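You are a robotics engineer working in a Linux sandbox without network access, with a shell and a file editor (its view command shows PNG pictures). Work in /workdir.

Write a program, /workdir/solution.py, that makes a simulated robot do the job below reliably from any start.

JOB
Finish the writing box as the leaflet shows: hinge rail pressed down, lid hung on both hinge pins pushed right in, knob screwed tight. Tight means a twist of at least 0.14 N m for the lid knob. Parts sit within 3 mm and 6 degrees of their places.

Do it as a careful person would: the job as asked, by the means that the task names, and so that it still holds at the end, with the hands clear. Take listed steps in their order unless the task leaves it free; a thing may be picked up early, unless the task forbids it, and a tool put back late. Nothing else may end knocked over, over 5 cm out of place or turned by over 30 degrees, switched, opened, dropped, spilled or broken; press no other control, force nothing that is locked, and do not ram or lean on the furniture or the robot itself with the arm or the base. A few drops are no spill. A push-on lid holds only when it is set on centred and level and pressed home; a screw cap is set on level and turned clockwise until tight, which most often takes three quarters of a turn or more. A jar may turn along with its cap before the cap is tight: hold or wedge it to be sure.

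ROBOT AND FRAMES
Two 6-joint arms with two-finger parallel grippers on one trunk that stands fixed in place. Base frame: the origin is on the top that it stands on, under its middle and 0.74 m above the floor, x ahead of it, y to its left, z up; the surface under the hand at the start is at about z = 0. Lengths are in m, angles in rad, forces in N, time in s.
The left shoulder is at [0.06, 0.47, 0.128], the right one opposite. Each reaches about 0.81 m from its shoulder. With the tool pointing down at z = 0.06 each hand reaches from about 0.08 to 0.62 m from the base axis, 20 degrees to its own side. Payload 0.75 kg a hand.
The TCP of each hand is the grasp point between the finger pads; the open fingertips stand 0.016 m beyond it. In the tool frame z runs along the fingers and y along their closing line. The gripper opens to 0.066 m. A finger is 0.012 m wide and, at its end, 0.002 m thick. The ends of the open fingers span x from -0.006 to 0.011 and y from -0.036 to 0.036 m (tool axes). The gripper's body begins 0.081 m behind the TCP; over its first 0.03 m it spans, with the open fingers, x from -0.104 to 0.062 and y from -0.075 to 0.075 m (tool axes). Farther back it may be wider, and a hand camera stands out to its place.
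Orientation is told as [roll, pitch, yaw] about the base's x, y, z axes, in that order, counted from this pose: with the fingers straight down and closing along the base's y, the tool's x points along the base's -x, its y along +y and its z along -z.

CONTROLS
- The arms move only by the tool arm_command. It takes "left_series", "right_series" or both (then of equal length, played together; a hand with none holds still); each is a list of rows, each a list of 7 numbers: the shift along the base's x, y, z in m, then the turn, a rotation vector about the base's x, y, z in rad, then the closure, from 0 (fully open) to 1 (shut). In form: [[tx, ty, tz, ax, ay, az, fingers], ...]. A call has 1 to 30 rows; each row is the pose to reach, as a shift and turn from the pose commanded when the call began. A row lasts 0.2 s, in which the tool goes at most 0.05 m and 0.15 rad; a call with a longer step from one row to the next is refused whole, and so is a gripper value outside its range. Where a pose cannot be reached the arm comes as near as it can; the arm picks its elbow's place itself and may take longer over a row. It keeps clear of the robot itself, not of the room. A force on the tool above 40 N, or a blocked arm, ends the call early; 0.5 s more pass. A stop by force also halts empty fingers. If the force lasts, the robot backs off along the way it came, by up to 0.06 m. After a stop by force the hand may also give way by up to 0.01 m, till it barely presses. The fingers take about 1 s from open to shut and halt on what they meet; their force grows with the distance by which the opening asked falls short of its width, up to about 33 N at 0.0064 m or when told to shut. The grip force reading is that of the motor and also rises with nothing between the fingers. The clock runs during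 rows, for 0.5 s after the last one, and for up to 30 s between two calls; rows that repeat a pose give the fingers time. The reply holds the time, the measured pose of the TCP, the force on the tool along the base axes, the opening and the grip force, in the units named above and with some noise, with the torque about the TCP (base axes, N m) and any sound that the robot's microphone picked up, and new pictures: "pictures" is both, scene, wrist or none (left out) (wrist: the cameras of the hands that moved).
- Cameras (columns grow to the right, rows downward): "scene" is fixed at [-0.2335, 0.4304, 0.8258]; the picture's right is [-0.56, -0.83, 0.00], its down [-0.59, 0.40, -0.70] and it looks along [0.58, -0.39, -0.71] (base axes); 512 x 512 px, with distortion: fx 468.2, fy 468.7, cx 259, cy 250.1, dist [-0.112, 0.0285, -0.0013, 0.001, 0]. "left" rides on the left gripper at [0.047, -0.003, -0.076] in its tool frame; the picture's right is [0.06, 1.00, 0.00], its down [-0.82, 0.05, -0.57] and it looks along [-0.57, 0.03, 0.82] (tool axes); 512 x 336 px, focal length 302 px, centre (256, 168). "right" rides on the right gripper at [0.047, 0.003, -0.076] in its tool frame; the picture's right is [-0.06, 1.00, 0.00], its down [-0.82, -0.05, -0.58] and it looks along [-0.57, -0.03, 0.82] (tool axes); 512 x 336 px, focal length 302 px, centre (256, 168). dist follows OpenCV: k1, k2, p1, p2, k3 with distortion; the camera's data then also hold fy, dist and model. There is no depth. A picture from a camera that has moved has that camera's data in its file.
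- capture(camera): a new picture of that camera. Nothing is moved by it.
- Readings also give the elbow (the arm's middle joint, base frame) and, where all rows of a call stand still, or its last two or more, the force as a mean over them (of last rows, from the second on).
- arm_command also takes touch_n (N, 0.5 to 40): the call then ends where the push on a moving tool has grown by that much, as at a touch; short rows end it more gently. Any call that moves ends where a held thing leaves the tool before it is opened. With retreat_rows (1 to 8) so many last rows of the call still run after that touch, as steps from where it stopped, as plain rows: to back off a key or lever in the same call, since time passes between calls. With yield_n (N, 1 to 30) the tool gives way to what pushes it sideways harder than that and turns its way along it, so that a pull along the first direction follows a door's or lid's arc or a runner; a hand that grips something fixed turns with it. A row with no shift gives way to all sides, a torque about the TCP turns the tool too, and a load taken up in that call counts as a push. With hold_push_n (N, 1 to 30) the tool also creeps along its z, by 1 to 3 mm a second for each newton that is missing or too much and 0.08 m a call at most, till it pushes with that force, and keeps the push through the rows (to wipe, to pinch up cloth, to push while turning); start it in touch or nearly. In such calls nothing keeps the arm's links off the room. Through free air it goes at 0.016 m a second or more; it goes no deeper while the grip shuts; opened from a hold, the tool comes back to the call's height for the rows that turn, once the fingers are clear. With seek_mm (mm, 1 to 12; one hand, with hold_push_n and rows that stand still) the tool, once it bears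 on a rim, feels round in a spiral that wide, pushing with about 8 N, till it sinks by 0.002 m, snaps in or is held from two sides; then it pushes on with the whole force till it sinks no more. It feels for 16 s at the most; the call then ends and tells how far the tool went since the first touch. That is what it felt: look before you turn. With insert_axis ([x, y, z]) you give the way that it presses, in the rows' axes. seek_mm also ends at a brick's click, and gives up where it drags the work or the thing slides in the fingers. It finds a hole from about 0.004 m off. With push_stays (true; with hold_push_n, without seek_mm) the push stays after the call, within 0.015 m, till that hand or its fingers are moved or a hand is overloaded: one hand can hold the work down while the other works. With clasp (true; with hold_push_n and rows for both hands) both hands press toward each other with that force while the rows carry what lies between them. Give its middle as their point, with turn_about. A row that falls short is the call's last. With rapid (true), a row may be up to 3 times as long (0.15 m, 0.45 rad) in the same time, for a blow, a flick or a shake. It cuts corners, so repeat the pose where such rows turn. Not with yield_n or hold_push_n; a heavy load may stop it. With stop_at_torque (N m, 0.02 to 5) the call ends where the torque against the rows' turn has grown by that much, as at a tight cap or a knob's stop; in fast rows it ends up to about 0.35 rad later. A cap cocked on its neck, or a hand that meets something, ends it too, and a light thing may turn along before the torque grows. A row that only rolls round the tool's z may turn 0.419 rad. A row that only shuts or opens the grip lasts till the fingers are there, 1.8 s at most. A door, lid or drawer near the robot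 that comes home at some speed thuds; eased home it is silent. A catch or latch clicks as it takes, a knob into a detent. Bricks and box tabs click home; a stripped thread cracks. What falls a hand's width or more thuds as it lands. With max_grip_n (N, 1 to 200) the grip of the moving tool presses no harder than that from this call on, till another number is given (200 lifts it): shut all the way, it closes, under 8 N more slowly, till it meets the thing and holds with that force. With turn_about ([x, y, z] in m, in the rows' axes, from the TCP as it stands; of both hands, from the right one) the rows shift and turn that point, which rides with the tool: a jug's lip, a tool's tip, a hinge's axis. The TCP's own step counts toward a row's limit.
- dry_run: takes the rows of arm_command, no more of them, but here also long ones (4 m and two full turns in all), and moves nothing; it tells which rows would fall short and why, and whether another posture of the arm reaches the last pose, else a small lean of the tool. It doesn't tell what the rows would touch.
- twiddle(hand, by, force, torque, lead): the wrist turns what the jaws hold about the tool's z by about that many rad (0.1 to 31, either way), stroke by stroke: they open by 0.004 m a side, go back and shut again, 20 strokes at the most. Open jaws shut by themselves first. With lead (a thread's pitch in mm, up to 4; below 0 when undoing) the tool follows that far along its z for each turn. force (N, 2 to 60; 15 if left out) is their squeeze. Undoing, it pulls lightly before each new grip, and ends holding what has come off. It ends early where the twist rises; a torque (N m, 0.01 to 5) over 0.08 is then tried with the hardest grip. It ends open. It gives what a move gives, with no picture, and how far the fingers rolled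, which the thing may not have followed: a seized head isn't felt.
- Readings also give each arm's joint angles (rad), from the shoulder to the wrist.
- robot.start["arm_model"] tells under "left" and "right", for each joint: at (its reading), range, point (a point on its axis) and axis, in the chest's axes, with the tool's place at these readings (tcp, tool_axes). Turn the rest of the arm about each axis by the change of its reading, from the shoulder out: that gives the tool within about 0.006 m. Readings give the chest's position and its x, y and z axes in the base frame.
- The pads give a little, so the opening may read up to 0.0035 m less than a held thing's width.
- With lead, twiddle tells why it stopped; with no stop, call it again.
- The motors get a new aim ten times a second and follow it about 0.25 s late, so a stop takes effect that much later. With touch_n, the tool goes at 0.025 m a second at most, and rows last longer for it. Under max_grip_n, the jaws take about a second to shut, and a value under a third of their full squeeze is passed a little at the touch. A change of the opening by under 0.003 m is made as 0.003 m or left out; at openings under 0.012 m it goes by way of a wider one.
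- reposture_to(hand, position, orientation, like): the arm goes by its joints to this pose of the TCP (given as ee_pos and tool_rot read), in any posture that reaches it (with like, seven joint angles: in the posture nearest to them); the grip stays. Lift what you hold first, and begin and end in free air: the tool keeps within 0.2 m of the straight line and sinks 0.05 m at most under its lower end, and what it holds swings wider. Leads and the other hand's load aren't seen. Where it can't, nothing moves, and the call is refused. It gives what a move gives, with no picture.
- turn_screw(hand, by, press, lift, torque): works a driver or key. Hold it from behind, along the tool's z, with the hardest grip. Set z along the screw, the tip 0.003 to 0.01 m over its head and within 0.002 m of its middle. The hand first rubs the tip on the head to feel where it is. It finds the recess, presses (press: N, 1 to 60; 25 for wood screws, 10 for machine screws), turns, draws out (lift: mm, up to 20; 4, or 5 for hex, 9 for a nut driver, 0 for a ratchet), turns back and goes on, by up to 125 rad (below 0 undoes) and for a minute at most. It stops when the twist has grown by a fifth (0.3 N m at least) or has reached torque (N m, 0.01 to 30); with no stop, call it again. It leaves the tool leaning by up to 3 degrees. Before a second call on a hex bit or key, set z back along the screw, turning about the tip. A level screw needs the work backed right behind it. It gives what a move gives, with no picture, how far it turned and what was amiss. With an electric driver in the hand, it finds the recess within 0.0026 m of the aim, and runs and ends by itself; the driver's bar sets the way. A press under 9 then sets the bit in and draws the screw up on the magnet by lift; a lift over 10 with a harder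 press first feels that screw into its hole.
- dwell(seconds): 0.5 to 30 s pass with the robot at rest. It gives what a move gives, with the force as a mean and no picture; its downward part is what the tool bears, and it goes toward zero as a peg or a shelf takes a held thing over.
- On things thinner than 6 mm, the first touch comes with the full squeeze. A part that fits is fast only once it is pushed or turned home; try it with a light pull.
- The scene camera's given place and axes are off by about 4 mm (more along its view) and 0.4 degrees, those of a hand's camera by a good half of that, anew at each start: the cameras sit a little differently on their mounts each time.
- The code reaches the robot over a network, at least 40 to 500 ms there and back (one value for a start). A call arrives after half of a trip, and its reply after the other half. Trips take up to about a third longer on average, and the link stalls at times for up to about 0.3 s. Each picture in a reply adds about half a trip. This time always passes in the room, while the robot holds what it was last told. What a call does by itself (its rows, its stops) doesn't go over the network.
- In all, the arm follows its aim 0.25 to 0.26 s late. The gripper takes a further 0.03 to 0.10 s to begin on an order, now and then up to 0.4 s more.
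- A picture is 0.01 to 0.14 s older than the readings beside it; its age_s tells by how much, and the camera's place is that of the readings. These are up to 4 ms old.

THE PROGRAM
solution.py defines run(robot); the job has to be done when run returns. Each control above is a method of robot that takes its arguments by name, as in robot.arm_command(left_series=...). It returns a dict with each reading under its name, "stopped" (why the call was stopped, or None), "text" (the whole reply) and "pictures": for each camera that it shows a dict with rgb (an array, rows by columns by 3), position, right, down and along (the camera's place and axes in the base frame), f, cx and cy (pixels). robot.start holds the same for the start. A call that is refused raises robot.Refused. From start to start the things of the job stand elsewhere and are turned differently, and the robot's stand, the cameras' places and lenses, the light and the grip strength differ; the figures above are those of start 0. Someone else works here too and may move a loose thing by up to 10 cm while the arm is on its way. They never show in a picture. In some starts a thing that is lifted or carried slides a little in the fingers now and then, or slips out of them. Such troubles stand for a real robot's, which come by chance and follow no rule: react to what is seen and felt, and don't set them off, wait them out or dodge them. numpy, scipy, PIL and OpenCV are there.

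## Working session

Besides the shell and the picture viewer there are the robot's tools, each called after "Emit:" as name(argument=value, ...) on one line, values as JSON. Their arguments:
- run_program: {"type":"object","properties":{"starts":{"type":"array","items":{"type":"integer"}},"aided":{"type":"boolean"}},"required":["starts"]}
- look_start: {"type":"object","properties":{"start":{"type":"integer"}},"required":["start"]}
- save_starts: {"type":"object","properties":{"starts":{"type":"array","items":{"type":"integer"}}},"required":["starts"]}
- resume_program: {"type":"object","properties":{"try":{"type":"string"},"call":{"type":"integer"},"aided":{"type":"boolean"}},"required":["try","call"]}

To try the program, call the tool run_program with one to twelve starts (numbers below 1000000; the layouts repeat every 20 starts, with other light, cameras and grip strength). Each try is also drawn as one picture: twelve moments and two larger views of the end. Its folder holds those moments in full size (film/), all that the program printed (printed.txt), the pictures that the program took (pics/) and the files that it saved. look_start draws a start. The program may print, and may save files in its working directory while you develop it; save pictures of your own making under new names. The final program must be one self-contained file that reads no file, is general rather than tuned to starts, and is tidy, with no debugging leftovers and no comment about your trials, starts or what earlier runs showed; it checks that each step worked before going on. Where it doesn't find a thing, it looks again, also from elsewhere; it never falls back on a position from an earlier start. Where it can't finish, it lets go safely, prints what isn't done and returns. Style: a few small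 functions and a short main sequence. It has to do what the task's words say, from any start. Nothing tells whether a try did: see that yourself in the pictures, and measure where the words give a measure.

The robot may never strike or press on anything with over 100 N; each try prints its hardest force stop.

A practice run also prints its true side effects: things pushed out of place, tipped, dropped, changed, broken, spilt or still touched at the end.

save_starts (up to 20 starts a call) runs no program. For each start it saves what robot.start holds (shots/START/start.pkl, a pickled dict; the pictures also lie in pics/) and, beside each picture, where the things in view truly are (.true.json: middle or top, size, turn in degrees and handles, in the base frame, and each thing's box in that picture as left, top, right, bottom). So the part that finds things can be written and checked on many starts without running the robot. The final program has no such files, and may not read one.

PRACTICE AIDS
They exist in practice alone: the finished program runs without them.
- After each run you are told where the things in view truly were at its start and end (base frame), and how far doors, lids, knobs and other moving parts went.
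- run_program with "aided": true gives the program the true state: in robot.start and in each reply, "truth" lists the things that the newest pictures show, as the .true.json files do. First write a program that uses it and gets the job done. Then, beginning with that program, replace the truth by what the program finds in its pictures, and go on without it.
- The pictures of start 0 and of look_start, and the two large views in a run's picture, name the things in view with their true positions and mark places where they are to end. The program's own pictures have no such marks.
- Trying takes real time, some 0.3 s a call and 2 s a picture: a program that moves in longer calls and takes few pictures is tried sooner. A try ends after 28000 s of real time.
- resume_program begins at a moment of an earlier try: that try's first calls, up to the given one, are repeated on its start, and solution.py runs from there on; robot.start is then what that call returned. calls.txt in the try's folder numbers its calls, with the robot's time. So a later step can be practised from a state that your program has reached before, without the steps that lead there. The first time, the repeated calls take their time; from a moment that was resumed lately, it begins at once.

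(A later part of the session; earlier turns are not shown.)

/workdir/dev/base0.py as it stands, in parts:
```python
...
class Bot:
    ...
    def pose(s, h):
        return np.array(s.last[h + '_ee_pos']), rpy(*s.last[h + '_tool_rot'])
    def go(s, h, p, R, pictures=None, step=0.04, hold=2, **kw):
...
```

```bash
mkdir -p /workdir/src && cd /workdir && cat > src/00_head.py <<'EOF'
"""Assembles the writing box: partition, hinge rail, lid, hinge pins, knob and pen rest.

Everything is located by fitting the edges of 3-D models to the pictures. Lengths are in
millimetres; "the board's frame" has its origin on the table under the middle of the parts board.
"""
import cv2
import numpy as np
from scipy.spatial import ConvexHull
from scipy.spatial.transform import Rotation

DEG = np.pi / 180


# ---------------------------------------------------------------- poses

def pose(xyz=(0, 0, 0), turn=(0, 0, 0)):
    """4 x 4 pose from a shift and a rotation vector."""
    matrix = np.eye(4)
    matrix[:3, :3] = Rotation.from_rotvec(turn).as_matrix()
    matrix[:3, 3] = xyz
    return matrix


def shift(x=0.0, y=0.0, z=0.0):
    return pose((x, y, z))


def spin(axis, degrees):
    return pose(turn=np.eye(3)["xyz".index(axis)] * degrees * DEG)


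def inv(matrix):
    return np.linalg.inv(matrix)


def six(matrix):
    """Shift and rotation vector of a pose."""
    return np.r_[matrix[:3, 3], Rotation.from_matrix(matrix[:3, :3]).as_rotvec()]


def between(start, end):
    """Shift and turn from one pose to another, along the axes that both are given in."""
    return np.r_[end[:3, 3] - start[:3, 3], Rotation.from_matrix(end[:3, :3] @ start[:3, :3].T).as_rotvec()]


def moved(start, step):
    """The inverse of between()."""
    end = pose(turn=step[3:]) @ start
    end[:3, 3] = start[:3, 3] + step[:3]
    return end


def apply(matrix, points):
    return np.asarray(points, float) @ matrix[:3, :3].T + matrix[:3, 3]


def unit(vectors):
    return vectors / (np.linalg.norm(vectors, axis=-1, keepdims=True) + 1e-12)


def spread(mm, degrees):
    """Covariance of a pose from standard deviations (one number, or one for each axis)."""
    return np.diag(np.r_[np.broadcast_to(mm, 3), np.broadcast_to(degrees, 3) * DEG] ** 2)


EOF
cat > src/10_solid.py <<'EOF'
# ---------------------------------------------------------------- shapes

COLOURS = {"table": (105, 135, 155), "board": (98, 70, 62), "wood": (235, 185, 115), "pine": (250, 220, 160),
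           "grey": (150, 150, 132), "steel": (185, 182, 178), "brass": (215, 165, 60), "yellow": (245, 205, 70),
           "red": (160, 82, 50), "hole": (50, 36, 28), "finger": (42, 39, 37), "unknown": (1, 1, 1)}
MATERIALS = list(COLOURS)
PALETTE = np.array(list(COLOURS.values()), float)
UNKNOWN = MATERIALS.index("unknown")


class Solid:
    """The convex hull of some points, with its faces and its edges."""

    def __init__(self, points, material):
        self.points = points = np.array(points, float)
        self.material = MATERIALS.index(material)
        hull = ConvexHull(points)
        self.planes = hull.equations[np.unique(hull.equations.round(4) + 0.0, axis=0, return_index=True)[1]]
        self.centre = (points.min(0) + points.max(0)) / 2
        self.radius = np.linalg.norm(points - self.centre, axis=1).max()
        normals = hull.equations[:, :3]
        self.edges = [(*points[np.delete(hull.simplices[face], corner)], normals[face], normals[other])
                      for face, others in enumerate(hull.neighbors) for corner, other in enumerate(others)
                      if face < other and normals[face] @ normals[other] < 0.9995 and material != "unknown"]


def block(material, xs, ys, zs):
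    return Solid([(x, y, z) for x in xs for y in ys for z in zs], material)


def lathe(material, axis, centre, profile, sides=24):
    """A turned solid; the profile lists (place along the axis, radius)."""
    angles = np.arange(sides) * 2 * np.pi / sides
    rings = [(r * np.cos(a), r * np.sin(a), along) for along, r in profile for a in angles]
    return Solid(np.roll(rings, "zxy".index(axis), axis=1) + centre, material)


def rod(material, axis, centre, ends, radius, sides=24):
    return lathe(material, axis, centre, [(end, radius) for end in ends], sides)


class Shape:
    """Some solids, with points strewn along their edges."""

    def __init__(self, solids, spacing=1.0):
        self.solids = solids
        self.centres = np.array([solid.centre for solid in solids])
        self.radii = np.array([solid.radius for solid in solids])
        rows = []
        for index, solid in enumerate(solids):
            for a, b, first, second in solid.edges:
                length = np.linalg.norm(b - a)
                count = int(np.ceil(length / spacing))
                line = len(rows) if length > 3 else -1 - index
                rows += [np.r_[a + (b - a) * (k + 0.5) / count, (b - a) / count, first, second, line, index]
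                         for k in range(count)]
        rows = np.array(rows).reshape(-1, 14)
        self.points, self.steps, self.first, self.second = np.split(rows[:, :12], 4, axis=1)
        self.line, self.solid = rows[:, 12:].T.astype(int)
        self.sharp = (self.first * self.second).sum(1) < 0.6

    def outline(self, eye):
        """Indices of the edge points that face an eye or lie on the silhouette that it sees."""
        sight = eye - self.points
        first, second = (sight * self.first).sum(1) > 0, (sight * self.second).sum(1) > 0
        return np.flatnonzero((first != second) | (first & second & self.sharp))

    def cast(self, eye, rays):
        """Distance, material and normal where each unit ray first meets the shape."""
        distance, material, normal = np.full(len(rays), np.inf), np.zeros(len(rays), int), np.zeros((len(rays), 3))
        offsets = self.centres - eye
        along = offsets @ rays.T
        near = (offsets ** 2).sum(1)[:, None] - along ** 2 < self.radii[:, None] ** 2
        for solid, chosen in zip(self.solids, near):
            chosen = np.flatnonzero(chosen)
            if len(chosen):
                slope = rays[chosen] @ solid.planes[:, :3].T + 1e-12
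                reach = -(solid.planes[:, :3] @ eye + solid.planes[:, 3]) / slope
                entries = np.where(slope < 0, reach, -np.inf)
                face, entry = entries.argmax(1), entries.max(1)
                hit = (entry > 0) & (entry < np.where(slope > 0, reach, np.inf).min(1)) & (entry < distance[chosen])
                distance[chosen[hit]], material[chosen[hit]] = entry[hit], solid.material
                normal[chosen[hit]] = solid.planes[face[hit], :3]
        return distance, material, normal


class Frame:
    """A pose within a parent frame, its uncertainty along its own axes, and the shape that it carries."""

    def __init__(self, name, parent, placed, shape=None, cov=None):
        self.name, self.parent, self.pose, self.shape, self.cov = name, parent, placed, shape, cov

    def chain(self):
        return [self] + (self.parent.chain() if self.parent else [])

    def world(self):
        return self.parent.world() @ self.pose if self.parent else self.pose

    def attach(self, parent):
        """Changes the parent without moving."""
        self.parent, self.pose = parent, inv(parent.world()) @ self.world()


EOF
cat > src/30_vision.py <<'EOF'
# ---------------------------------------------------------------- fitting shapes to pictures

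def features(rgb):
    """Two hues and a brightness, little changed by shade."""
    logs = np.log(np.maximum(rgb, 0) + 14.0)
    return logs @ np.array([[2.0, 0, 0.2], [-2.0, 2.0, 0.3], [0, -2.0, 0.1]], np.float32)


class View:
    """A picture and the frame of the camera that took it (x right, y down, z along)."""

    def __init__(self, frame, picture):
        self.frame = frame
        self.rgb = cv2.GaussianBlur(picture["rgb"].astype(np.float32), (0, 0), 0.6)
        self.focal = np.array([picture["f"], picture.get("fy", picture["f"])])
        self.centre = np.array([picture["cx"], picture["cy"]]) - 0.5
        self.dist = np.array(picture.get("dist", np.zeros(5)), float)
        self.size = np.array(self.rgb.shape[1::-1])

    def distort(self, xy):
        if not self.dist.any():
            return xy
        k1, k2, p1, p2, k3 = self.dist
        x, y = xy[..., 0], xy[..., 1]
        r2 = x * x + y * y
        bulge = 1 + np.minimum(r2, 1) * (k1 + np.minimum(r2, 1) * (k2 + np.minimum(r2, 1) * k3))
        return np.stack([x * bulge + 2 * p1 * x * y + p2 * (r2 + 2 * x * x),
                         y * bulge + 2 * p2 * x * y + p1 * (r2 + 2 * y * y)], -1)

    def pixels(self, points, placed=np.eye(4)):
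        local = apply(inv(self.frame.world()) @ placed, points)
        return self.distort(local[..., :2] / np.maximum(local[..., 2:], 1.0)) * self.focal + self.centre

    def rays(self, pixels):
        wanted = xy = (np.asarray(pixels, float) - self.centre) / self.focal
        for _ in range(4):
            xy = xy + wanted - self.distort(xy)
        return unit(np.c_[xy, np.ones(len(xy))]) @ self.frame.world()[:3, :3].T

    def eye(self):
        return self.frame.world()[:3, 3]

    def on_level(self, pixels, z):
        """Where the rays through some pixels meet a horizontal plane."""
        rays = self.rays(pixels)
        return self.eye() + rays * (z - self.eye()[2]) / np.minimum(rays[:, 2:], -1e-3)

    def inside(self, pixels, margin=4):
        return ((pixels > margin) & (pixels < self.size - 1 - margin)).all(-1)

    def sample(self, pixels):
        pixels = pixels.astype(np.float32)
        return cv2.remap(self.rgb, pixels[..., 0], pixels[..., 1], cv2.INTER_CUBIC, borderMode=cv2.BORDER_REPLICATE)


def cast(bodies, eye, rays):
    """Distance, material and normal where each ray first meets one of the bodies."""
    distance, material, normal = np.full(len(rays), np.inf), np.full(len(rays), UNKNOWN), np.zeros((len(rays), 3))
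    for body in bodies:
        placed = body.world()
        far, kind, facing = body.shape.cast(apply(inv(placed), eye), rays @ placed[:3, :3])
        hit = far < distance
        distance[hit], material[hit], normal[hit] = far[hit], kind[hit], facing[hit] @ placed[:3, :3].T
    return distance, material, normal


class Edges:
    """The edge points of some bodies that should show in a view, and the contrast expected across them."""

    def __init__(self, view, bodies, wanted, gap=3.0):
        self.view = view
        columns = zip(*(self.strew(body, bodies.index(body), gap) for body in wanted))
        self.owner, self.index, self.line, self.points, self.pixels, self.normal = map(np.concatenate, columns)
        offsets = np.array([0, -2.2, -0.8, 0.8, 2.2])[:, None, None]
        rays = view.rays((self.pixels + offsets * self.normal).reshape(-1, 2))
        distance, material, facing = (a.reshape(5, len(self.pixels), *a.shape[1:]) for a in cast(bodies, view.eye(), rays))
        colour = features(PALETTE[material] * (0.7 + 0.3 * facing[..., 2:]))
        self.contrast = colour[3] - colour[2]
        depth = np.linalg.norm(self.points - view.eye(), axis=1)
        keep = ((distance[0] > depth - 0.4) & (distance.min(0) > 0.85 * depth) & (material[1:] != UNKNOWN).all(0)
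                & (material[1] == material[2]) & (material[3] == material[4])
                & (np.linalg.norm(self.contrast, axis=1) > 0.1))
        for name in ("owner", "index", "line", "points", "pixels", "normal", "contrast"):
            setattr(self, name, getattr(self, name)[keep])
        _, group, counts = np.unique(self.owner * 1000003 + self.line, return_inverse=True, return_counts=True)
        self.weight = 1 / (2 + counts[group] * gap / 15)

    def strew(self, body, owner, gap):
        """Edge points of one body, about gap pixels apart."""
        view, shape, placed = self.view, body.shape, body.world()
        index = shape.outline(apply(inv(placed), view.eye()))
        pixels = view.pixels(shape.points[index], placed)
        index, pixels = index[view.inside(pixels)], pixels[view.inside(pixels)]
        along = view.pixels(shape.points[index] + shape.steps[index], placed) - pixels
        passed = np.cumsum(np.minimum(np.linalg.norm(along, axis=1) / gap, 1)).astype(int)
        keep = np.diff(passed, prepend=0) > 0
        index, normal = index[keep], unit(along[keep])[:, ::-1] * (-1, 1)
        return np.full(len(index), owner), index, shape.line[index], apply(placed, shape.points[index]), pixels[keep], normal

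    def measure(self, reach, count=5):
        """The likeliest places of each edge along its normal, up to reach pixels off, and their strengths."""
        stride = 0.5 if reach < 8 else 1.0
        steps = np.arange(-reach - 2, reach + 2.1, stride)
        line = self.pixels[:, None] + steps[:, None] * self.normal[:, None]
        tangent = (self.normal[:, ::-1] * (1, -1))[:, None]
        rgb = np.mean([self.view.sample(line + side * tangent) for side in (-1.5, 0, 1.5)], axis=0)
        slope = np.linalg.norm(np.gradient(rgb, stride, axis=1), axis=2)
        change = np.gradient(features(rgb), stride, axis=1)
        agrees = np.clip((unit(change) * unit(self.contrast)[:, None]).sum(2) * 1.6, 0, 1)
        relative = slope / (0.05 * rgb.mean(2) + 4)
        before, peak, after = slope[:, :-2], slope[:, 1:-1], slope[:, 2:]
        strength = (agrees * relative ** 2 / (relative ** 2 + 1))[:, 1:-1] * (peak > before) * (peak >= after)
        strength *= self.view.inside(line[:, 1:-1], 1.5)
        place = steps[1:-1] + stride * 0.5 * (after - before) / np.maximum(2 * peak - before - after, 1e-6)
        best = np.argsort(-strength * np.exp(-0.5 * (steps[1:-1] / (reach + 2)) ** 2), axis=1)[:, :count]
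        self.strength = np.take_along_axis(strength, best, 1)
        self.place = np.where(self.strength > 0, np.take_along_axis(place, best, 1), 1e3)

    def jacobian(self, bodies, free):
        """How far each edge point moves along its normal as the free frames move."""
        camera = self.view.frame.world()
        local = apply(inv(camera), self.points)
        scaled = self.normal * self.view.focal / local[:, 2:]
        pull = np.c_[scaled, -(scaled * local[:, :2]).sum(1) / local[:, 2]] @ camera[:3, :3].T
        blocks = []
        for frame in free:
            placed = frame.world()
            sign = np.array([frame in body.chain() for body in bodies], int) - (frame in self.view.frame.chain())
            twist = np.cross(self.points - placed[:3, 3], pull)
            blocks.append(np.c_[pull @ placed[:3, :3], twist @ placed[:3, :3]] * sign[self.owner, None])
        return np.hstack(blocks)


def match(place, strength, moves, sigma):
    """How well each candidate place agrees with the edge points after they have moved."""
    return strength * np.exp(-0.5 * ((place - moves[..., None]) / sigma) ** 2)


def anneal(jacobian, place, strength, weight, mean, cov, rng):
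    """Searches a wide prior for the step that puts most edge points on edges."""
    chosen = rng.permutation(len(place))[:350]
    jacobian, place, strength = (a[chosen].astype(np.float32) for a in (jacobian, place, strength))
    weight = np.sqrt(weight[chosen]) * np.sqrt(len(weight) / len(chosen))
    root, information = np.linalg.cholesky(cov), inv(cov)
    wide = np.sqrt(np.median(((jacobian @ root) ** 2).sum(1)))
    steps = mean[None]
    for scale in (1.2, 0.6, 0.35, 0.2, 0.1):
        tries = steps[rng.integers(len(steps), size=600)] + scale * rng.normal(size=(600, len(mean))) @ root.T
        steps = np.vstack([steps, tries])
        fits = match(place, strength, (steps @ jacobian.T).astype(np.float32), max(1.5, 0.35 * scale * wide)).max(2) @ weight
        steps = steps[np.argsort(0.5 * (((steps - mean) @ information) * (steps - mean)).sum(1) - fits)[:15]]
    return steps[0]


def settle(jacobian, place, strength, weight, mean, cov, step, sigmas):
    """Refines a step by robust least squares; returns it with its covariance."""
    information = inv(cov)
    for sigma in sigmas:
        odds = match(place, strength, jacobian @ step, sigma)
        total = odds.sum(1) + 1e-9
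        trust = weight * total / (total + 0.15) * np.minimum(total, 1) ** 0.5 / (0.5 * sigma) ** 2
        normal = jacobian.T @ (jacobian * trust[:, None]) + information
        step = np.linalg.solve(normal, jacobian.T @ (trust * (odds * place).sum(1) / total) + information @ mean)
    return step, inv(normal)


def fit(views, bodies, free, wanted=None, rounds=3, seed=0):
    """Moves the free frames until the wanted bodies' edges lie on the pictures' edges.

    Returns, for each view and wanted body, how many of its edge points were found and looked for.
    """
    wanted = wanted or bodies
    rng = np.random.default_rng(seed)
    priors = [frame.pose for frame in free]
    cov = np.zeros((6 * len(free), 6 * len(free)))
    for k, frame in enumerate(free):
        cov[6 * k:6 * k + 6, 6 * k:6 * k + 6] = frame.cov
    doubt, tally = cov, {}
    for stage in range(rounds):
        seen = [edges for edges in (Edges(view, bodies, wanted) for view in views) if len(edges.pixels)]
        if not seen:
            return {}
        jacobian = np.vstack([edges.jacobian(bodies, free) for edges in seen])
        wide = np.sqrt(np.percentile(((jacobian @ doubt) * jacobian).sum(1), 90))
        for edges in seen:
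            edges.measure(int(np.clip(3 * wide, 3 if stage == rounds - 1 else 7, 60)))
        found = [np.concatenate([getattr(edges, name) for edges in seen]) for name in ("place", "strength", "weight")]
        mean = np.concatenate([six(inv(frame.pose) @ prior) for frame, prior in zip(free, priors)])
        step = anneal(jacobian, *found, mean, cov, rng) if stage == 0 and wide > 2.5 else np.zeros(len(mean))
        sigmas = np.geomspace(*((4, 1.5), (2.5, 0.9), (1.2, 0.7))[min(stage, 1) + (stage == rounds - 1)], 8)
        step, posterior = settle(jacobian, *found, mean, cov, step, sigmas)
        doubt = posterior + 0.02 * cov
        for frame, part in zip(free, step.reshape(-1, 6)):
            frame.pose = frame.pose @ pose(part[:3], part[3:])
    for k, frame in enumerate(free):
        frame.cov = posterior[6 * k:6 * k + 6, 6 * k:6 * k + 6]
    agreement = np.minimum(2 * match(*found[:2], jacobian @ step, 1.2).max(1), 1)
    for edges, good in zip(seen, np.split(agreement, np.cumsum([len(edges.pixels) for edges in seen]))):
        for owner in np.unique(edges.owner):
            tally[edges.view, bodies[owner]] = np.array([good[edges.owner == owner].sum(), (edges.owner == owner).sum()])
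    return tally


EOF
cat > src/20_model.py <<'EOF'
# ---------------------------------------------------------------- the things
SIDES = (-1, 1)
def bench():
    s = [block("table", (-600, 600), (-900, 900), (-20, 0)), block("board", (-160, 160), (-360, 360), (0, 15))]
    s[0].edges = []
    s += [block("wood", (-105, 15), (-95, 95), (15, 23))]
    s += [block("wood", (-105, 15), (83 * k, 95 * k), (15, 65)) for k in SIDES]
    s += [block("wood", xs, (-95, 95), (15, 65)) for xs in ((-105, -93), (3, 15))]
    return Shape(s, 1.5)
def partition(): return Shape([block("wood", (-51.5, 51.5), (-3, 3), (0, 42))])
def rail(): return Shape([block("pine", (-16, 20), (-95, 95), (0, 8))])
def rest(): return Shape([block("red", (-10, 10), (-40, 40), (0, 15))])
def pin(): return Shape([rod("brass", "y", (0, 0, 0), (-48, 0), 2), rod("brass", "y", (0, 0, 0), (0, 10), 5)])
def finger(side):
    def hull(m, pts): return Solid(np.array(pts) * (1, side, 1), m)
    return Shape([hull("finger", [(8.3, 0, 13.5), (-1.7, 0, 13.5), (8.3, 1.3, 13.5), (-1.7, 1.3, 13.5), (24, 7.7, -62), (-27, 7.7, -62), (24, 31, -62), (-27, 31, -62)]),
       hull("unknown", [(x, y, z) for x, z in ((19, -41), (27, -46), (31, -55), (31, -80), (0, -80), (0, -41)) for y in (6, 36)])])
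EOF
cat > dev/lib.py <<'EOF'
import glob, json, pickle, os, sys, time
for f in sorted(glob.glob('/workdir/src/[0-3]*.py')): exec(open(f).read())
np.set_printoptions(precision=2, suppress=True, linewidth=200)
DOWN = np.diag([-1., 1, -1, 1])
def reading(d, h):
    T = np.eye(4); T[:3, :3] = Rotation.from_euler('xyz', d[h + '_tool_rot']).as_matrix() @ DOWN[:3, :3]; T[:3, 3] = np.array(d[h + '_ee_pos']) * 1000
    return T
def campose(c):
    T = np.eye(4); T[:3, :3] = Rotation.from_matrix(np.array([c['right'], c['down'], c['along']]).T).as_matrix(); T[:3, 3] = np.array(c['position']) * 1000
    return T
def overlay(view, bodies, sc=2, wanted=None, all_edges=False, crop=None, gamma=1.0):
    im = cv2.resize((255 * (np.clip(view.rgb[..., ::-1], 0, 255) / 255) ** gamma).astype(np.uint8), None, fx=sc, fy=sc, interpolation=cv2.INTER_CUBIC)
    e = Edges(view, bodies, wanted or bodies, gap=2.0 if sc > 2 else 3.0)
    if len(e.pixels):
        e.measure(3)
        ok = np.minimum(2 * match(e.place, e.strength, np.zeros(len(e.place)), 1.0).max(1), 1) > 0.5
        for p, g in zip(e.pixels, ok):
            cv2.circle(im, tuple(int(v) for v in np.round(((p + .5) * sc - .5) * 16)), 12, (0, 255, 0) if g else (255, 0, 255), -1, cv2.LINE_AA, 4)
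    if crop: im = im[int(crop[1] * sc):int(crop[3] * sc), int(crop[0] * sc):int(crop[2] * sc)]
    return im
def sheet(ims, cols, out, labels=None):
    w = max(i.shape[1] for i in ims); h = max(i.shape[0] for i in ims)
    W = np.zeros((h * ((len(ims) + cols - 1) // cols), w * cols, 3), np.uint8)
    for k, i in enumerate(ims):
        W[k // cols * h:k // cols * h + i.shape[0], k % cols * w:k % cols * w + i.shape[1]] = i
        cv2.putText(W, str(labels[k] if labels else k), (k % cols * w + 4, k // cols * h + 16), 0, .55, (0, 255, 255), 1, cv2.LINE_AA)
    cv2.imwrite(out, W)
EOF
cat > /tmp/t.py <<'EOF'
exec(open('/workdir/dev/lib.py').read())
B = Frame('bench', None, np.eye(4), bench())
parts = [Frame('partition', B, shift(-65, 290, 18), partition()), Frame('rail', B, shift(82, -250, 27), rail()), Frame('rest', B, shift(90, 302, 23), rest()),
   Frame('pinA', B, shift(30, 219, 33.3), pin()), Frame('pinB', B, shift(90, 169, 33.3) @ spin('z', 180), pin())]
F = {k: finger(k) for k in SIDES}
base = inv(shift(320, -40, 0))
log = pickle.load(open('/workdir/runs/003_start0/log.pkl', 'rb'))
ims = []; out = []
for i, d in enumerate(log):
    for h, c in d.get('pictures', {}).items():
        T = reading(d, h)
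        hand = Frame('hand', B, base @ T, cov=spread(6, 3))
        cam = Frame('cam', hand, inv(T) @ campose(c))
        fs = [Frame('f', hand, shift(0, k * 500 * d[h + '_opening']), F[k]) for k in SIDES]
        v = View(cam, c); bodies = [B] + parts + fs
        t = time.time(); tal = fit([v], bodies, [hand], [B] + parts, rounds=4)
        e = between(base @ T, hand.pose)
        print(i, h, round(time.time() - t, 2), e[:3], e[3:] / DEG, np.sqrt(np.diag(hand.cov))[:3], sum(tal.values()))
        ims.append(overlay(v, bodies, 1))
sheet(ims, 4, '/tmp/a.png')
EOF
python3 /tmp/t.py
```

```text
1 left 0.15 [-0.91 -3.55 -3.28] [-0.88 -1.34 -0.81] [0.43 0.48 0.25] [522.27 614.  ]
2 left 0.13 [-0.06 -3.23 -3.25] [-0.74 -1.38 -1.25] [0.1  0.21 0.08] [409.04 527.  ]
3 left 0.11 [-0.35 -1.76 -3.01] [-0.74 -1.43 -1.52] [0.1  0.18 0.18] [351.6 452. ]
4 left 0.11 [-0.47 -4.21 -0.08] [-0.31 -1.25 -2.24] [0.14 0.29 0.2 ] [315.17 370.  ]
5 left 0.13 [ 0.   -3.3  -1.44] [-0.6  -0.97 -1.72] [0.08 0.14 0.16] [542.77 654.  ]
6 left 0.11 [ 0.11 -3.54 -2.29] [-0.75 -0.87 -1.93] [0.14 0.11 0.16] [331.63 403.  ]
7 left 0.13 [-1.82 -4.22 -1.8 ] [-1.37 -0.59 -0.93] [0.2  0.23 0.24] [482.1 543. ]
8 left 0.13 [-1.61 -4.96 -1.61] [-1.33 -0.59 -0.91] [0.19 0.23 0.24] [489.84 558.  ]
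9 left 0.11 [-1.93 -5.57  1.01] [-1.26 -0.85 -1.35] [0.09 0.18 0.19] [384.3 417. ]
12 right 0.12 [ 0.1  -0.73  0.33] [2.17 2.58 2.17] [0.66 0.88 0.49] [494.11 568.  ]
13 right 0.11 [-2.93  2.45  2.47] [1.36 1.43 1.07] [0.37 0.8  0.2 ] [360.96 395.  ]
14 right 0.1 [-0.54 -3.33 -4.06] [1.97 0.65 1.74] [0.16 0.22 0.43] [339.86 404.  ]
15 right 0.1 [-0.78  0.21 -4.86] [2.06 0.4  0.83] [0.22 0.33 0.56] [310.94 376.  ]
16 right 0.13 [ 0.37  3.78 -0.14] [2.31 1.53 1.15] [0.11 0.17 0.29] [473.57 685.  ]
17 right 0.1 [ 2.29 -1.69 -0.7 ] [2.28 3.55 1.23] [0.4  0.57 0.35] [334.55 375.  ]
18 right 0.13 [ 1.11 -2.76 -4.68] [3.45 2.21 0.93] [0.18 0.33 0.28] [414.05 693.  ]
19 right 0.13 [ 4.61 -7.26 -2.34] [0.   3.31 2.47] [0.27 0.32 0.3 ] [508.02 558.  ]
```

View /tmp/a.png

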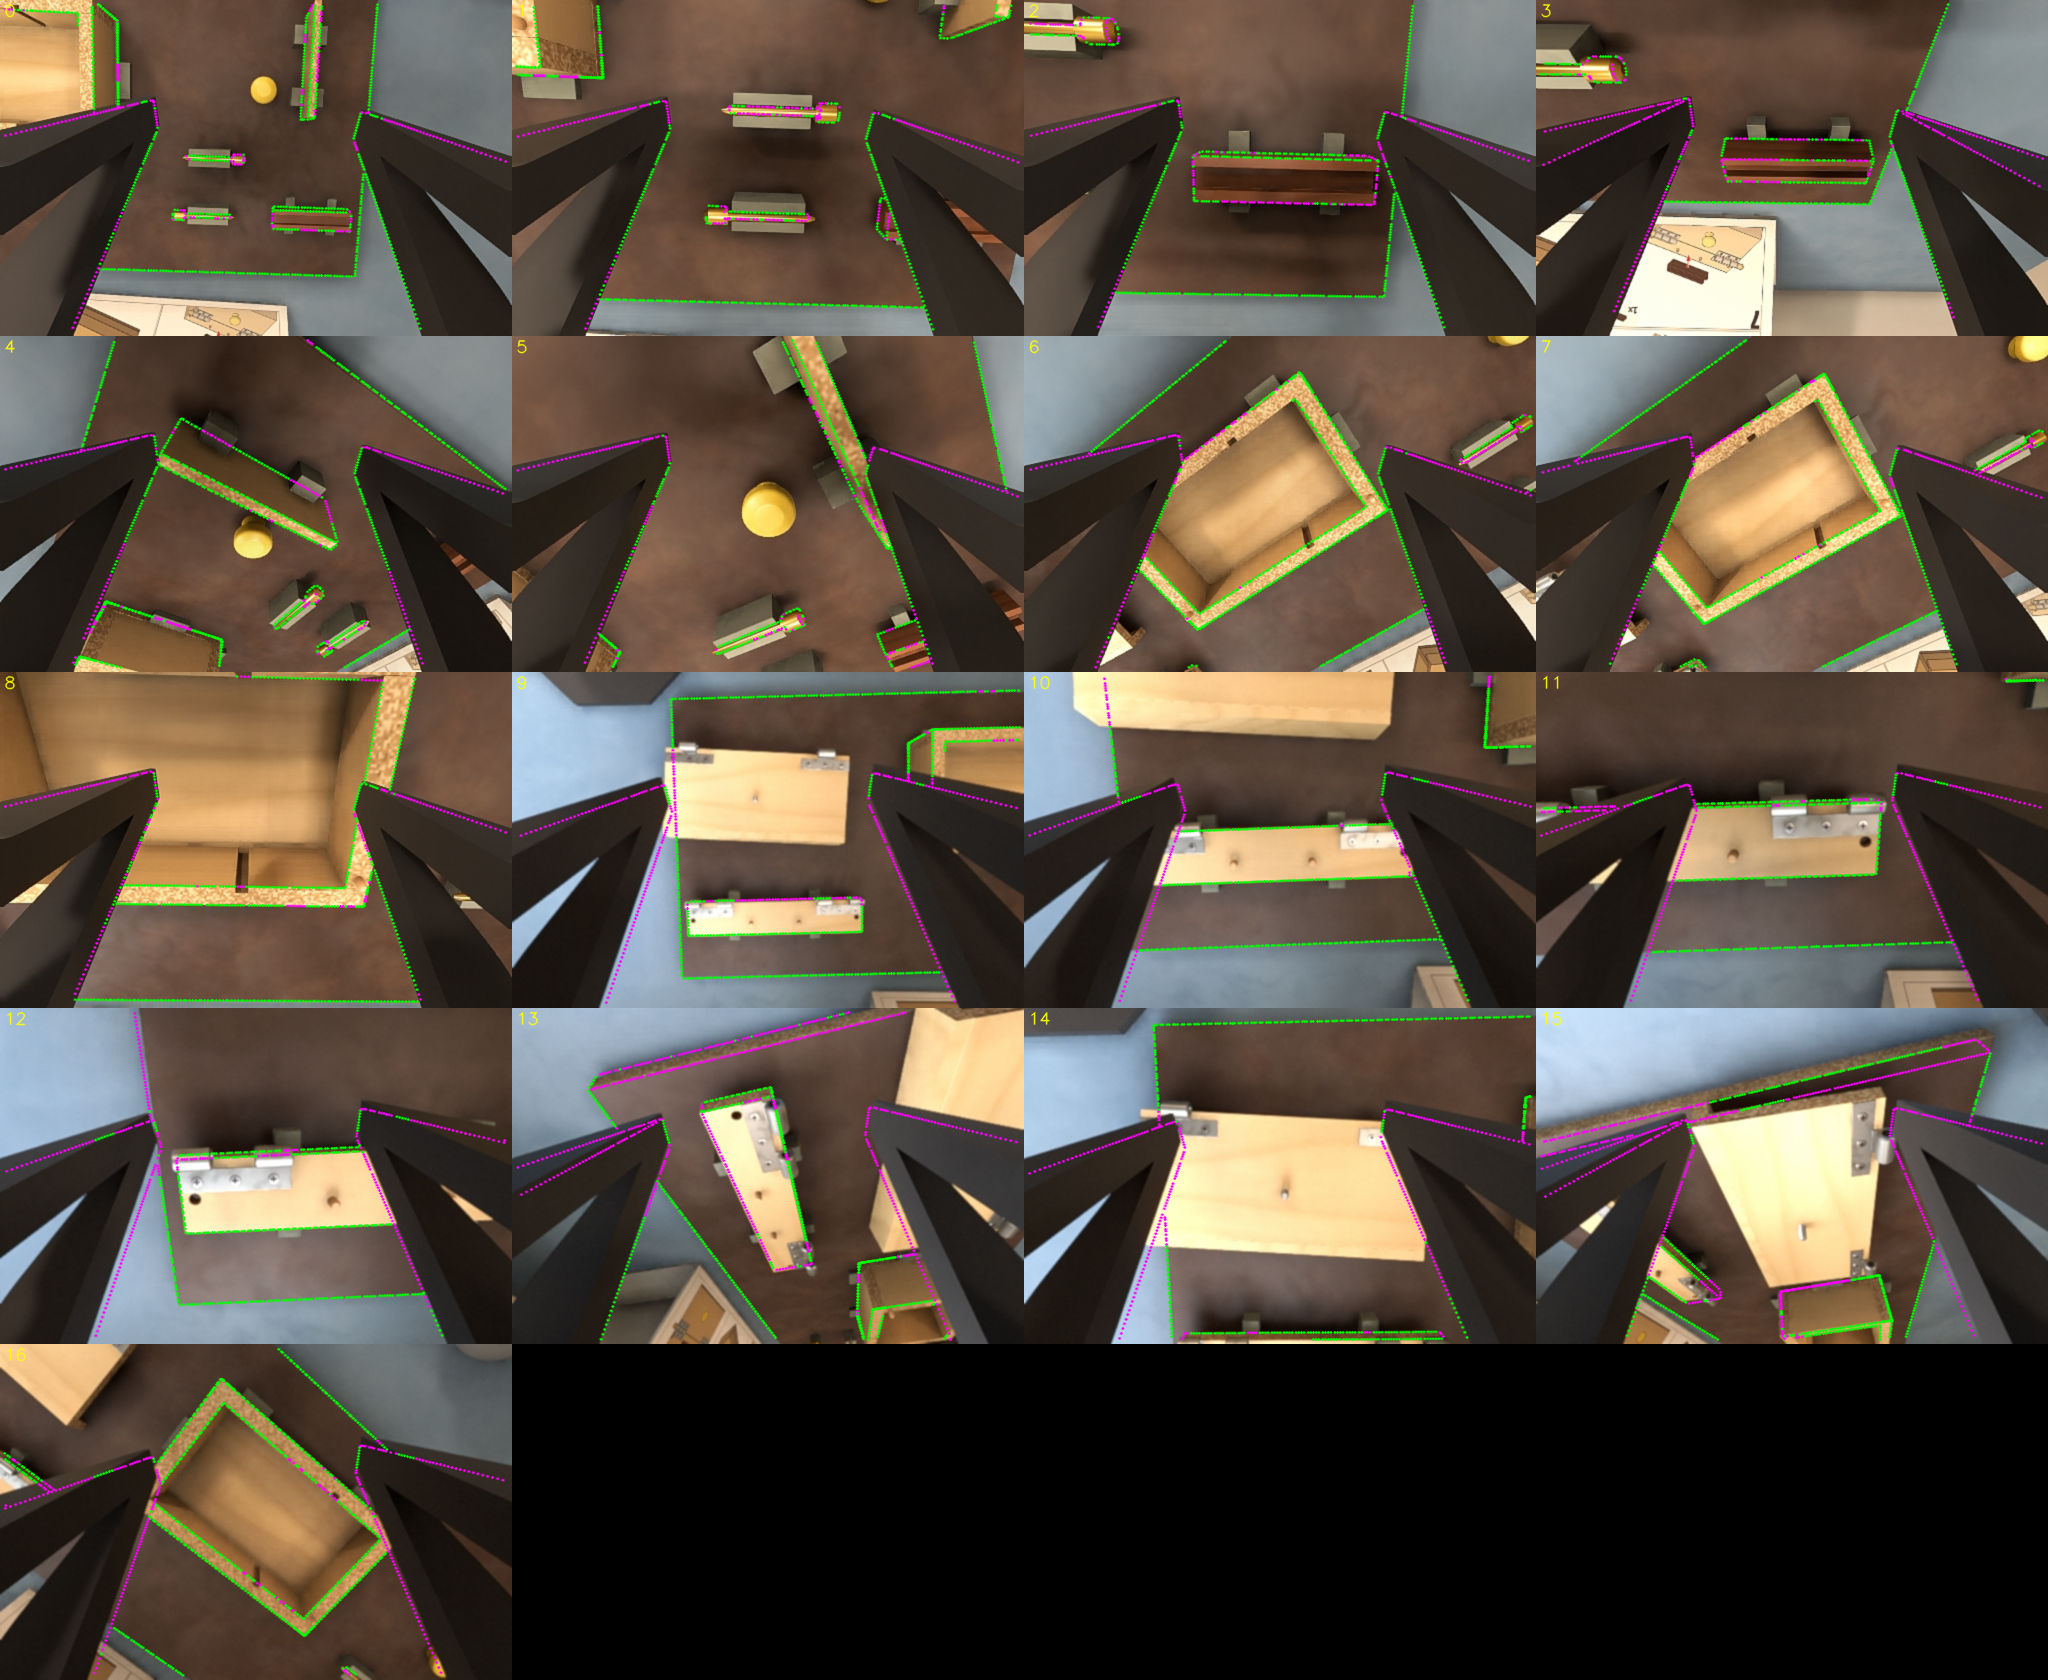

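```bash
cd /workdir; cat > /tmp/t2.py <<'EOF'
exec(open('/tmp/t.py').read().split("base = ")[0])
import copy
views = {}
for run, org in (('003_start0', (320, -40)), ('004_start9', (370, 60))):
  base = inv(shift(*org, 0))
  log = pickle.load(open(f'/workdir/runs/{run}/log.pkl', 'rb'))
  for i, d in enumerate(log):
    for h, c in d.get('pictures', {}).items():
        T = reading(d, h)
        hand = Frame('hand', B, base @ T, cov=spread(4, 2.5))
        cam = Frame('cam', hand, inv(T) @ campose(c))
        fs = [Frame('f', hand, shift(0, k * 500 * d[h + '_opening']), F[k]) for k in SIDES]
        v = View(cam, c); bodies = [B] + parts + fs
        tal = fit([v], bodies, [hand], [B] + parts, rounds=4)
        e = between(base @ T, hand.pose)
        if run[2] == '4': print(i, h, e[:3], e[3:] / DEG, np.sqrt(np.diag(hand.cov))[:3], sum(tal.values()))
        views[run[2], i] = (cam.world(), c)
pickle.dump(views, open('/tmp/views.pkl', 'wb'))
EOF
python3 /tmp/t2.py
cat >> dev/lib.py <<'EOF'
def ortho(v, z, xr, yr, sc=4, gamma=0.8, step=10, placed=np.eye(4), axes='xyz'):
    """picture: right = first range's... rows = x, columns = y"""
    xs = np.arange(xr[0], xr[1], 1 / sc); ys = np.arange(yr[0], yr[1], 1 / sc)
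    X, Y = np.meshgrid(xs, ys, indexing='ij'); P = np.zeros(X.shape + (3,))
    for a, val in zip(axes, (X, Y, z)): P[..., 'xyz'.index(a)] = val
    px = v.pixels(P, placed); im = v.sample(px) * v.inside(px, 0)[..., None]
    im = np.ascontiguousarray((255 * (np.clip(im[..., ::-1], 0, 255) / 255) ** gamma).astype(np.uint8))
    for x in range(int(np.ceil(xr[0] / step)) * step, xr[1], step):
        for y in range(int(np.ceil(yr[0] / step)) * step, yr[1], step):
            cv2.circle(im, (int((y - yr[0]) * sc), int((x - xr[0]) * sc)), 1, (0, 255, 0), -1)
        cv2.putText(im, str(x), (0, int((x - xr[0]) * sc) + 4), 0, .38, (255, 255, 0))
    for y in range(int(np.ceil(yr[0] / step)) * step, yr[1], step):
        cv2.putText(im, str(y), (int((y - yr[0]) * sc) - 10, im.shape[0] - 4), 0, .38, (255, 255, 0))
    return im
EOF
cat > /tmp/t3.py <<'EOF'
exec(open('/workdir/dev/lib.py').read())
V = {k: View(Frame('c', None, T), c) for k, (T, c) in pickle.load(open('/tmp/views.pkl', 'rb')).items()}
ims = [ortho(V['3', 7], 65, (-120, 30), (-40, 110)), ortho(V['3', 9], 65, (-120, 30), (-40, 110)), ortho(V['3', 2], 33, (-20, 130), (130, 280)),
 ortho(V['3', 1], 25, (-125, 25), (200, 350)), ortho(V['3', 3], 23, (20, 170), (220, 370)), ortho(V['3', 7], 23, (-120, 30), (-30, 120))]
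sheet(ims, 3, '/tmp/a.png')
EOF
python3 /tmp/t3.py
```

```text
1 left [  1.84 -11.11   1.03] [-6.48  0.34  2.55] [0.61 0.62 0.49] [246.79 281.  ]
2 left [  2.19 -10.93   1.37] [-6.47  0.45  2.56] [0.65 0.6  0.56] [219.11 253.  ]
3 left [ 2.92 -9.13  1.42] [-6.83  0.86  2.45] [0.8  0.78 0.59] [183.62 225.  ]
4 left [  2.25 -10.68   0.91] [-6.57  0.71  2.72] [0.75 0.65 0.54] [194.98 224.  ]
5 left [ 3.76 -7.97  0.72] [-7.28  1.02  2.26] [0.76 0.67 0.53] [223.09 251.  ]
6 left [  1.59 -11.68   0.7 ] [-6.43  0.42  2.72] [0.72 0.59 0.5 ] [243.52 266.  ]
8 left [-0.91 -5.13  8.01] [-5.51  4.24  1.59] [0.59 0.57 0.3 ] [373.41 479.  ]
9 left [  3.61 -10.96   1.77] [-4.57  1.61  3.62] [2.72 0.49 1.93] [122.6 176. ]
10 left [ -3.8  -10.22   2.85] [-4.93  3.6   4.86] [0.48 0.28 0.49] [105.68 139.  ]
11 left [-4.59 -5.15  2.97] [-5.4   2.68  4.84] [0.07 0.14 0.11] [226.93 298.  ]
12 left [-1.04 -6.12 -2.36] [-2.33 -0.74  3.02] [0.12 0.17 0.15] [185.37 350.  ]
13 left [-2.74 -2.79  1.34] [-5.22  2.18  4.38] [0.25 0.17 0.27] [116.68 194.  ]
14 left [-0.19  2.45 -1.6 ] [ 1.58  0.72 -0.94] [0.3 1.4 0.6] [ 31.59 101.  ]
15 left [-5.63 -2.68  4.68] [-2.55  5.93  2.72] [0.16 0.3  0.17] [359.17 444.  ]
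16 left [-8.95  1.63  4.37] [-3.33  5.91  2.38] [0.28 0.24 0.22] [253.1 338. ]
17 left [-3.55 -6.06  4.16] [-1.16  0.21  1.28] [1.05 1.85 2.28] [ 76.08 107.  ]
18 left [-5.51  1.33  3.69] [-2.51  7.03  3.81] [0.17 0.4  0.4 ] [258.71 420.  ]
19 left [0. 0. 0.] [0. 0. 0.] [4. 4. 4.] 0
22 right [-2.52  1.9  -8.45] [-3.33 -3.09 -0.25] [0.94 1.13 0.34] [222.19 260.  ]
23 right [ 2.98  7.33 -1.19] [-4.72 -0.44 -0.15] [0.39 1.06 0.37] [201.71 261.  ]
24 right [-0.51  0.5  -0.69] [-1.01 -4.07  3.32] [0.58 1.42 0.48] [110.91 165.  ]
25 right [-2.42  3.31 -8.77] [-4.92 -3.46  1.06] [0.3  0.11 0.5 ] [274.88 400.  ]
26 right [-0.26  1.53 -2.43] [-4.62 -1.82  1.61] [0.19 0.47 0.99] [291.06 302.  ]
27 right [ 1.9  -0.98  0.09] [-2.84  1.3   0.59] [1.08 2.53 2.34] [68.59 83.  ]
28 right [ 1.6  -1.31 -1.54] [-1.49 -1.27  0.56] [1.23 3.36 0.89] [ 90.8 136. ]
29 right [ 0.87  0.03 -7.57] [-3.45 -1.47  2.8 ] [0.09 0.52 0.1 ] [407.64 522.  ]
30 right [ 3.15 -0.03 -5.1 ] [-2.38 -4.07  2.31] [0.56 0.45 0.27] [203.05 213.  ]
31 right [ 3.15  5.8  -4.93] [-1.96 -3.96  1.35] [0.13 0.14 0.12] [345.64 430.  ]
32 right [ 1.06  5.03 -7.02] [-1.16 -3.59 -0.54] [0.17 0.17 0.14] [490.18 608.  ]
33 right [ 0.66  4.5  -7.05] [-1.12 -3.58 -0.63] [0.23 0.17 0.15] [484.92 605.  ]
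34 right [ 0.36  4.78 -2.92] [-0.78 -4.09  1.47] [0.11 0.3  0.29] [345.43 424.  ]
35 right [0. 0. 0.] [0. 0. 0.] [4. 4. 4.] 0
```

View /tmp/a.png

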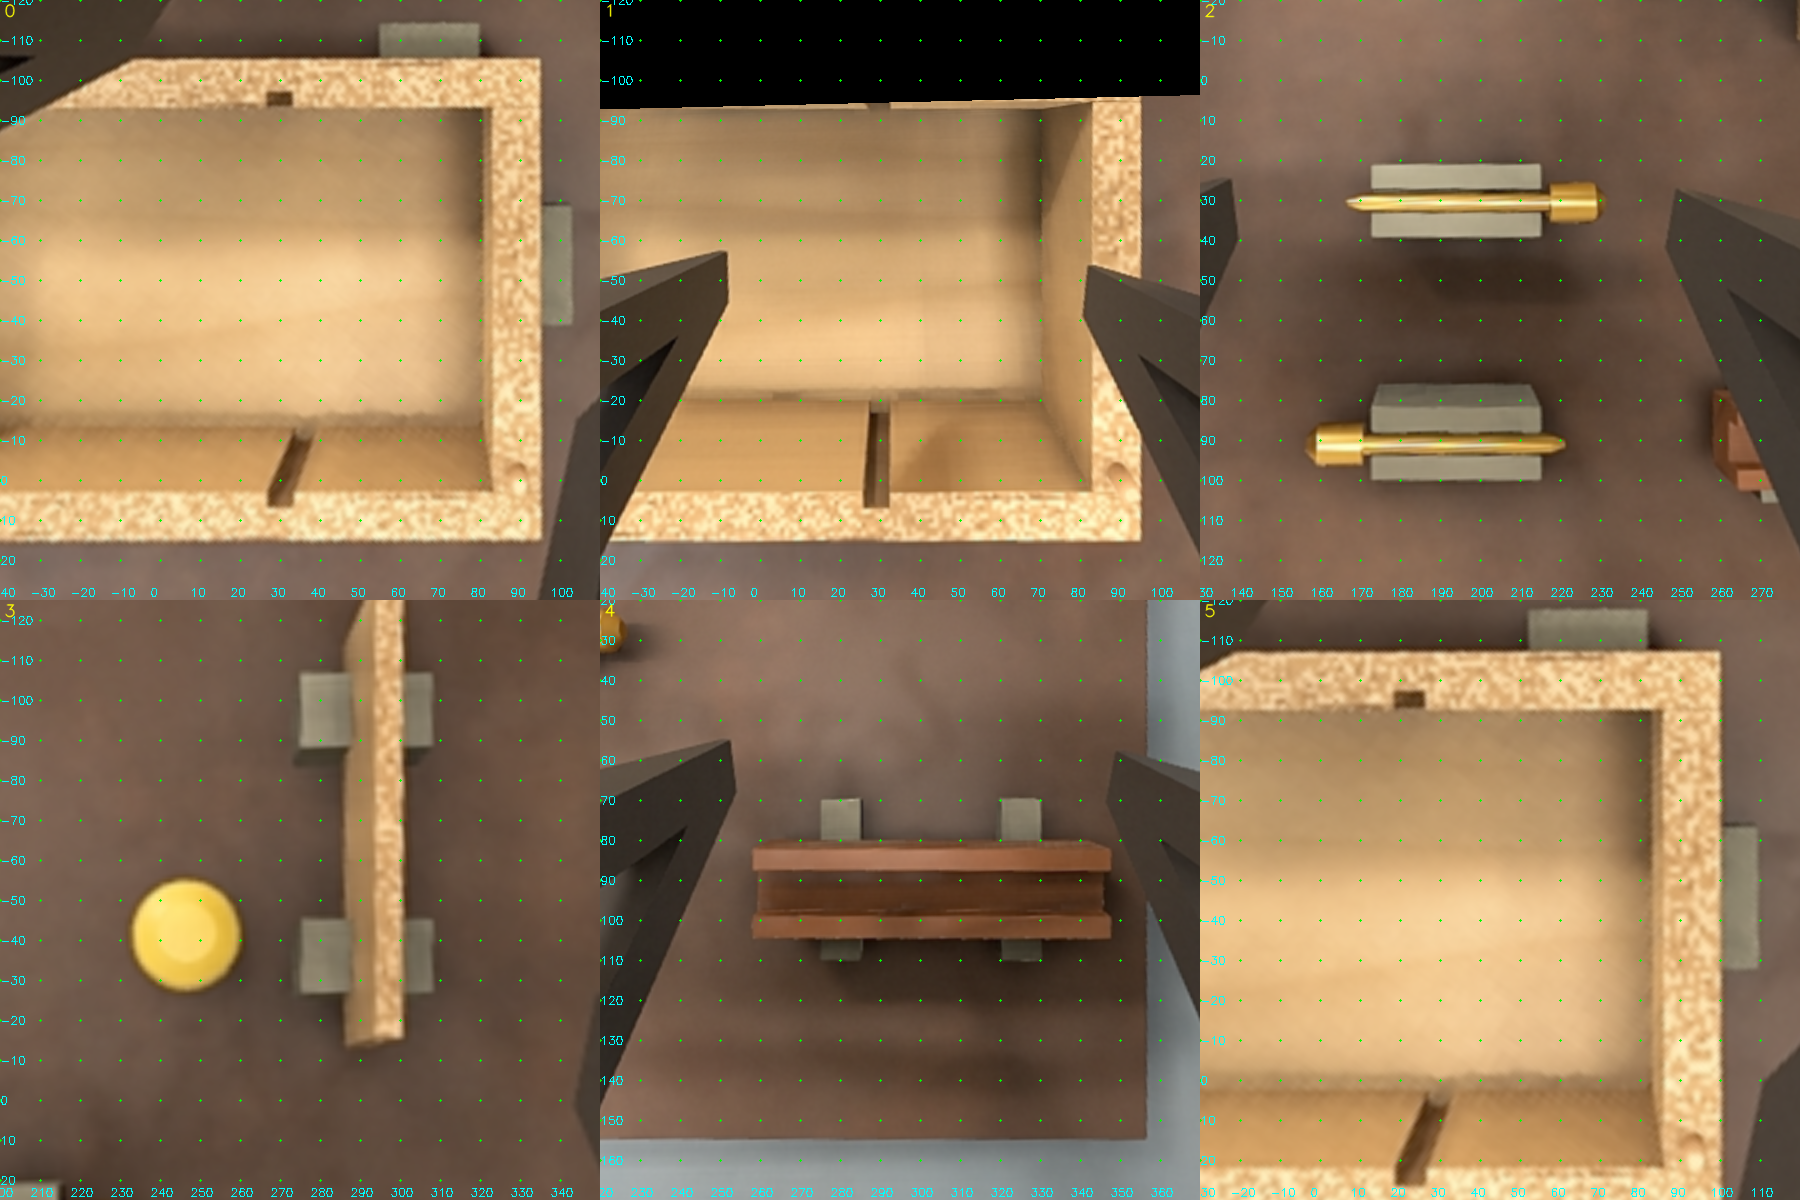

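```bash
cd /workdir; cat > /tmp/t3.py <<'EOF'
exec(open('/workdir/dev/lib.py').read())
V = {k: View(Frame('c', None, T), c) for k, (T, c) in pickle.load(open('/tmp/views.pkl', 'rb')).items()}
ims = [ortho(V['3', 15], 35, (40, 120), (-360, -260), 6), ortho(V['3', 14], 35, (40, 120), (-240, -140), 6), ortho(V['4', 23], 35, (40, 120), (-240, -140), 6),
 ortho(V['4', 22], 43, (-110, 30), (-355, -145), 2.85), ortho(V['4', 29], -345, (10, 70), (-100, 10), 5.4, axes='zxy'),  ortho(V['4', 25], -345, (0, 70), (20, 120), 6, axes='zxy'),
 ortho(V['3', 12], 27, (-110, 130), (-355, -100), 2.3), ortho(V['3', 4], 70, (0, 60), (250, 350), 6, axes='zyx'),  ortho(V['3', 5], 290+15, (0, 70), (-120, -10), 5.4, axes='zxy')]
sheet(ims, 3, '/tmp/a.png')
EOF
python3 /tmp/t3.py; python3 -c "
from PIL import Image
a=Image.open('/workdir/runs/004_start9/pics/026_left.png').rotate(180).crop((170,190,512,336)).resize((1710,730),Image.LANCZOS);a.save('/tmp/b.png')"
```

```text
(no output)
```

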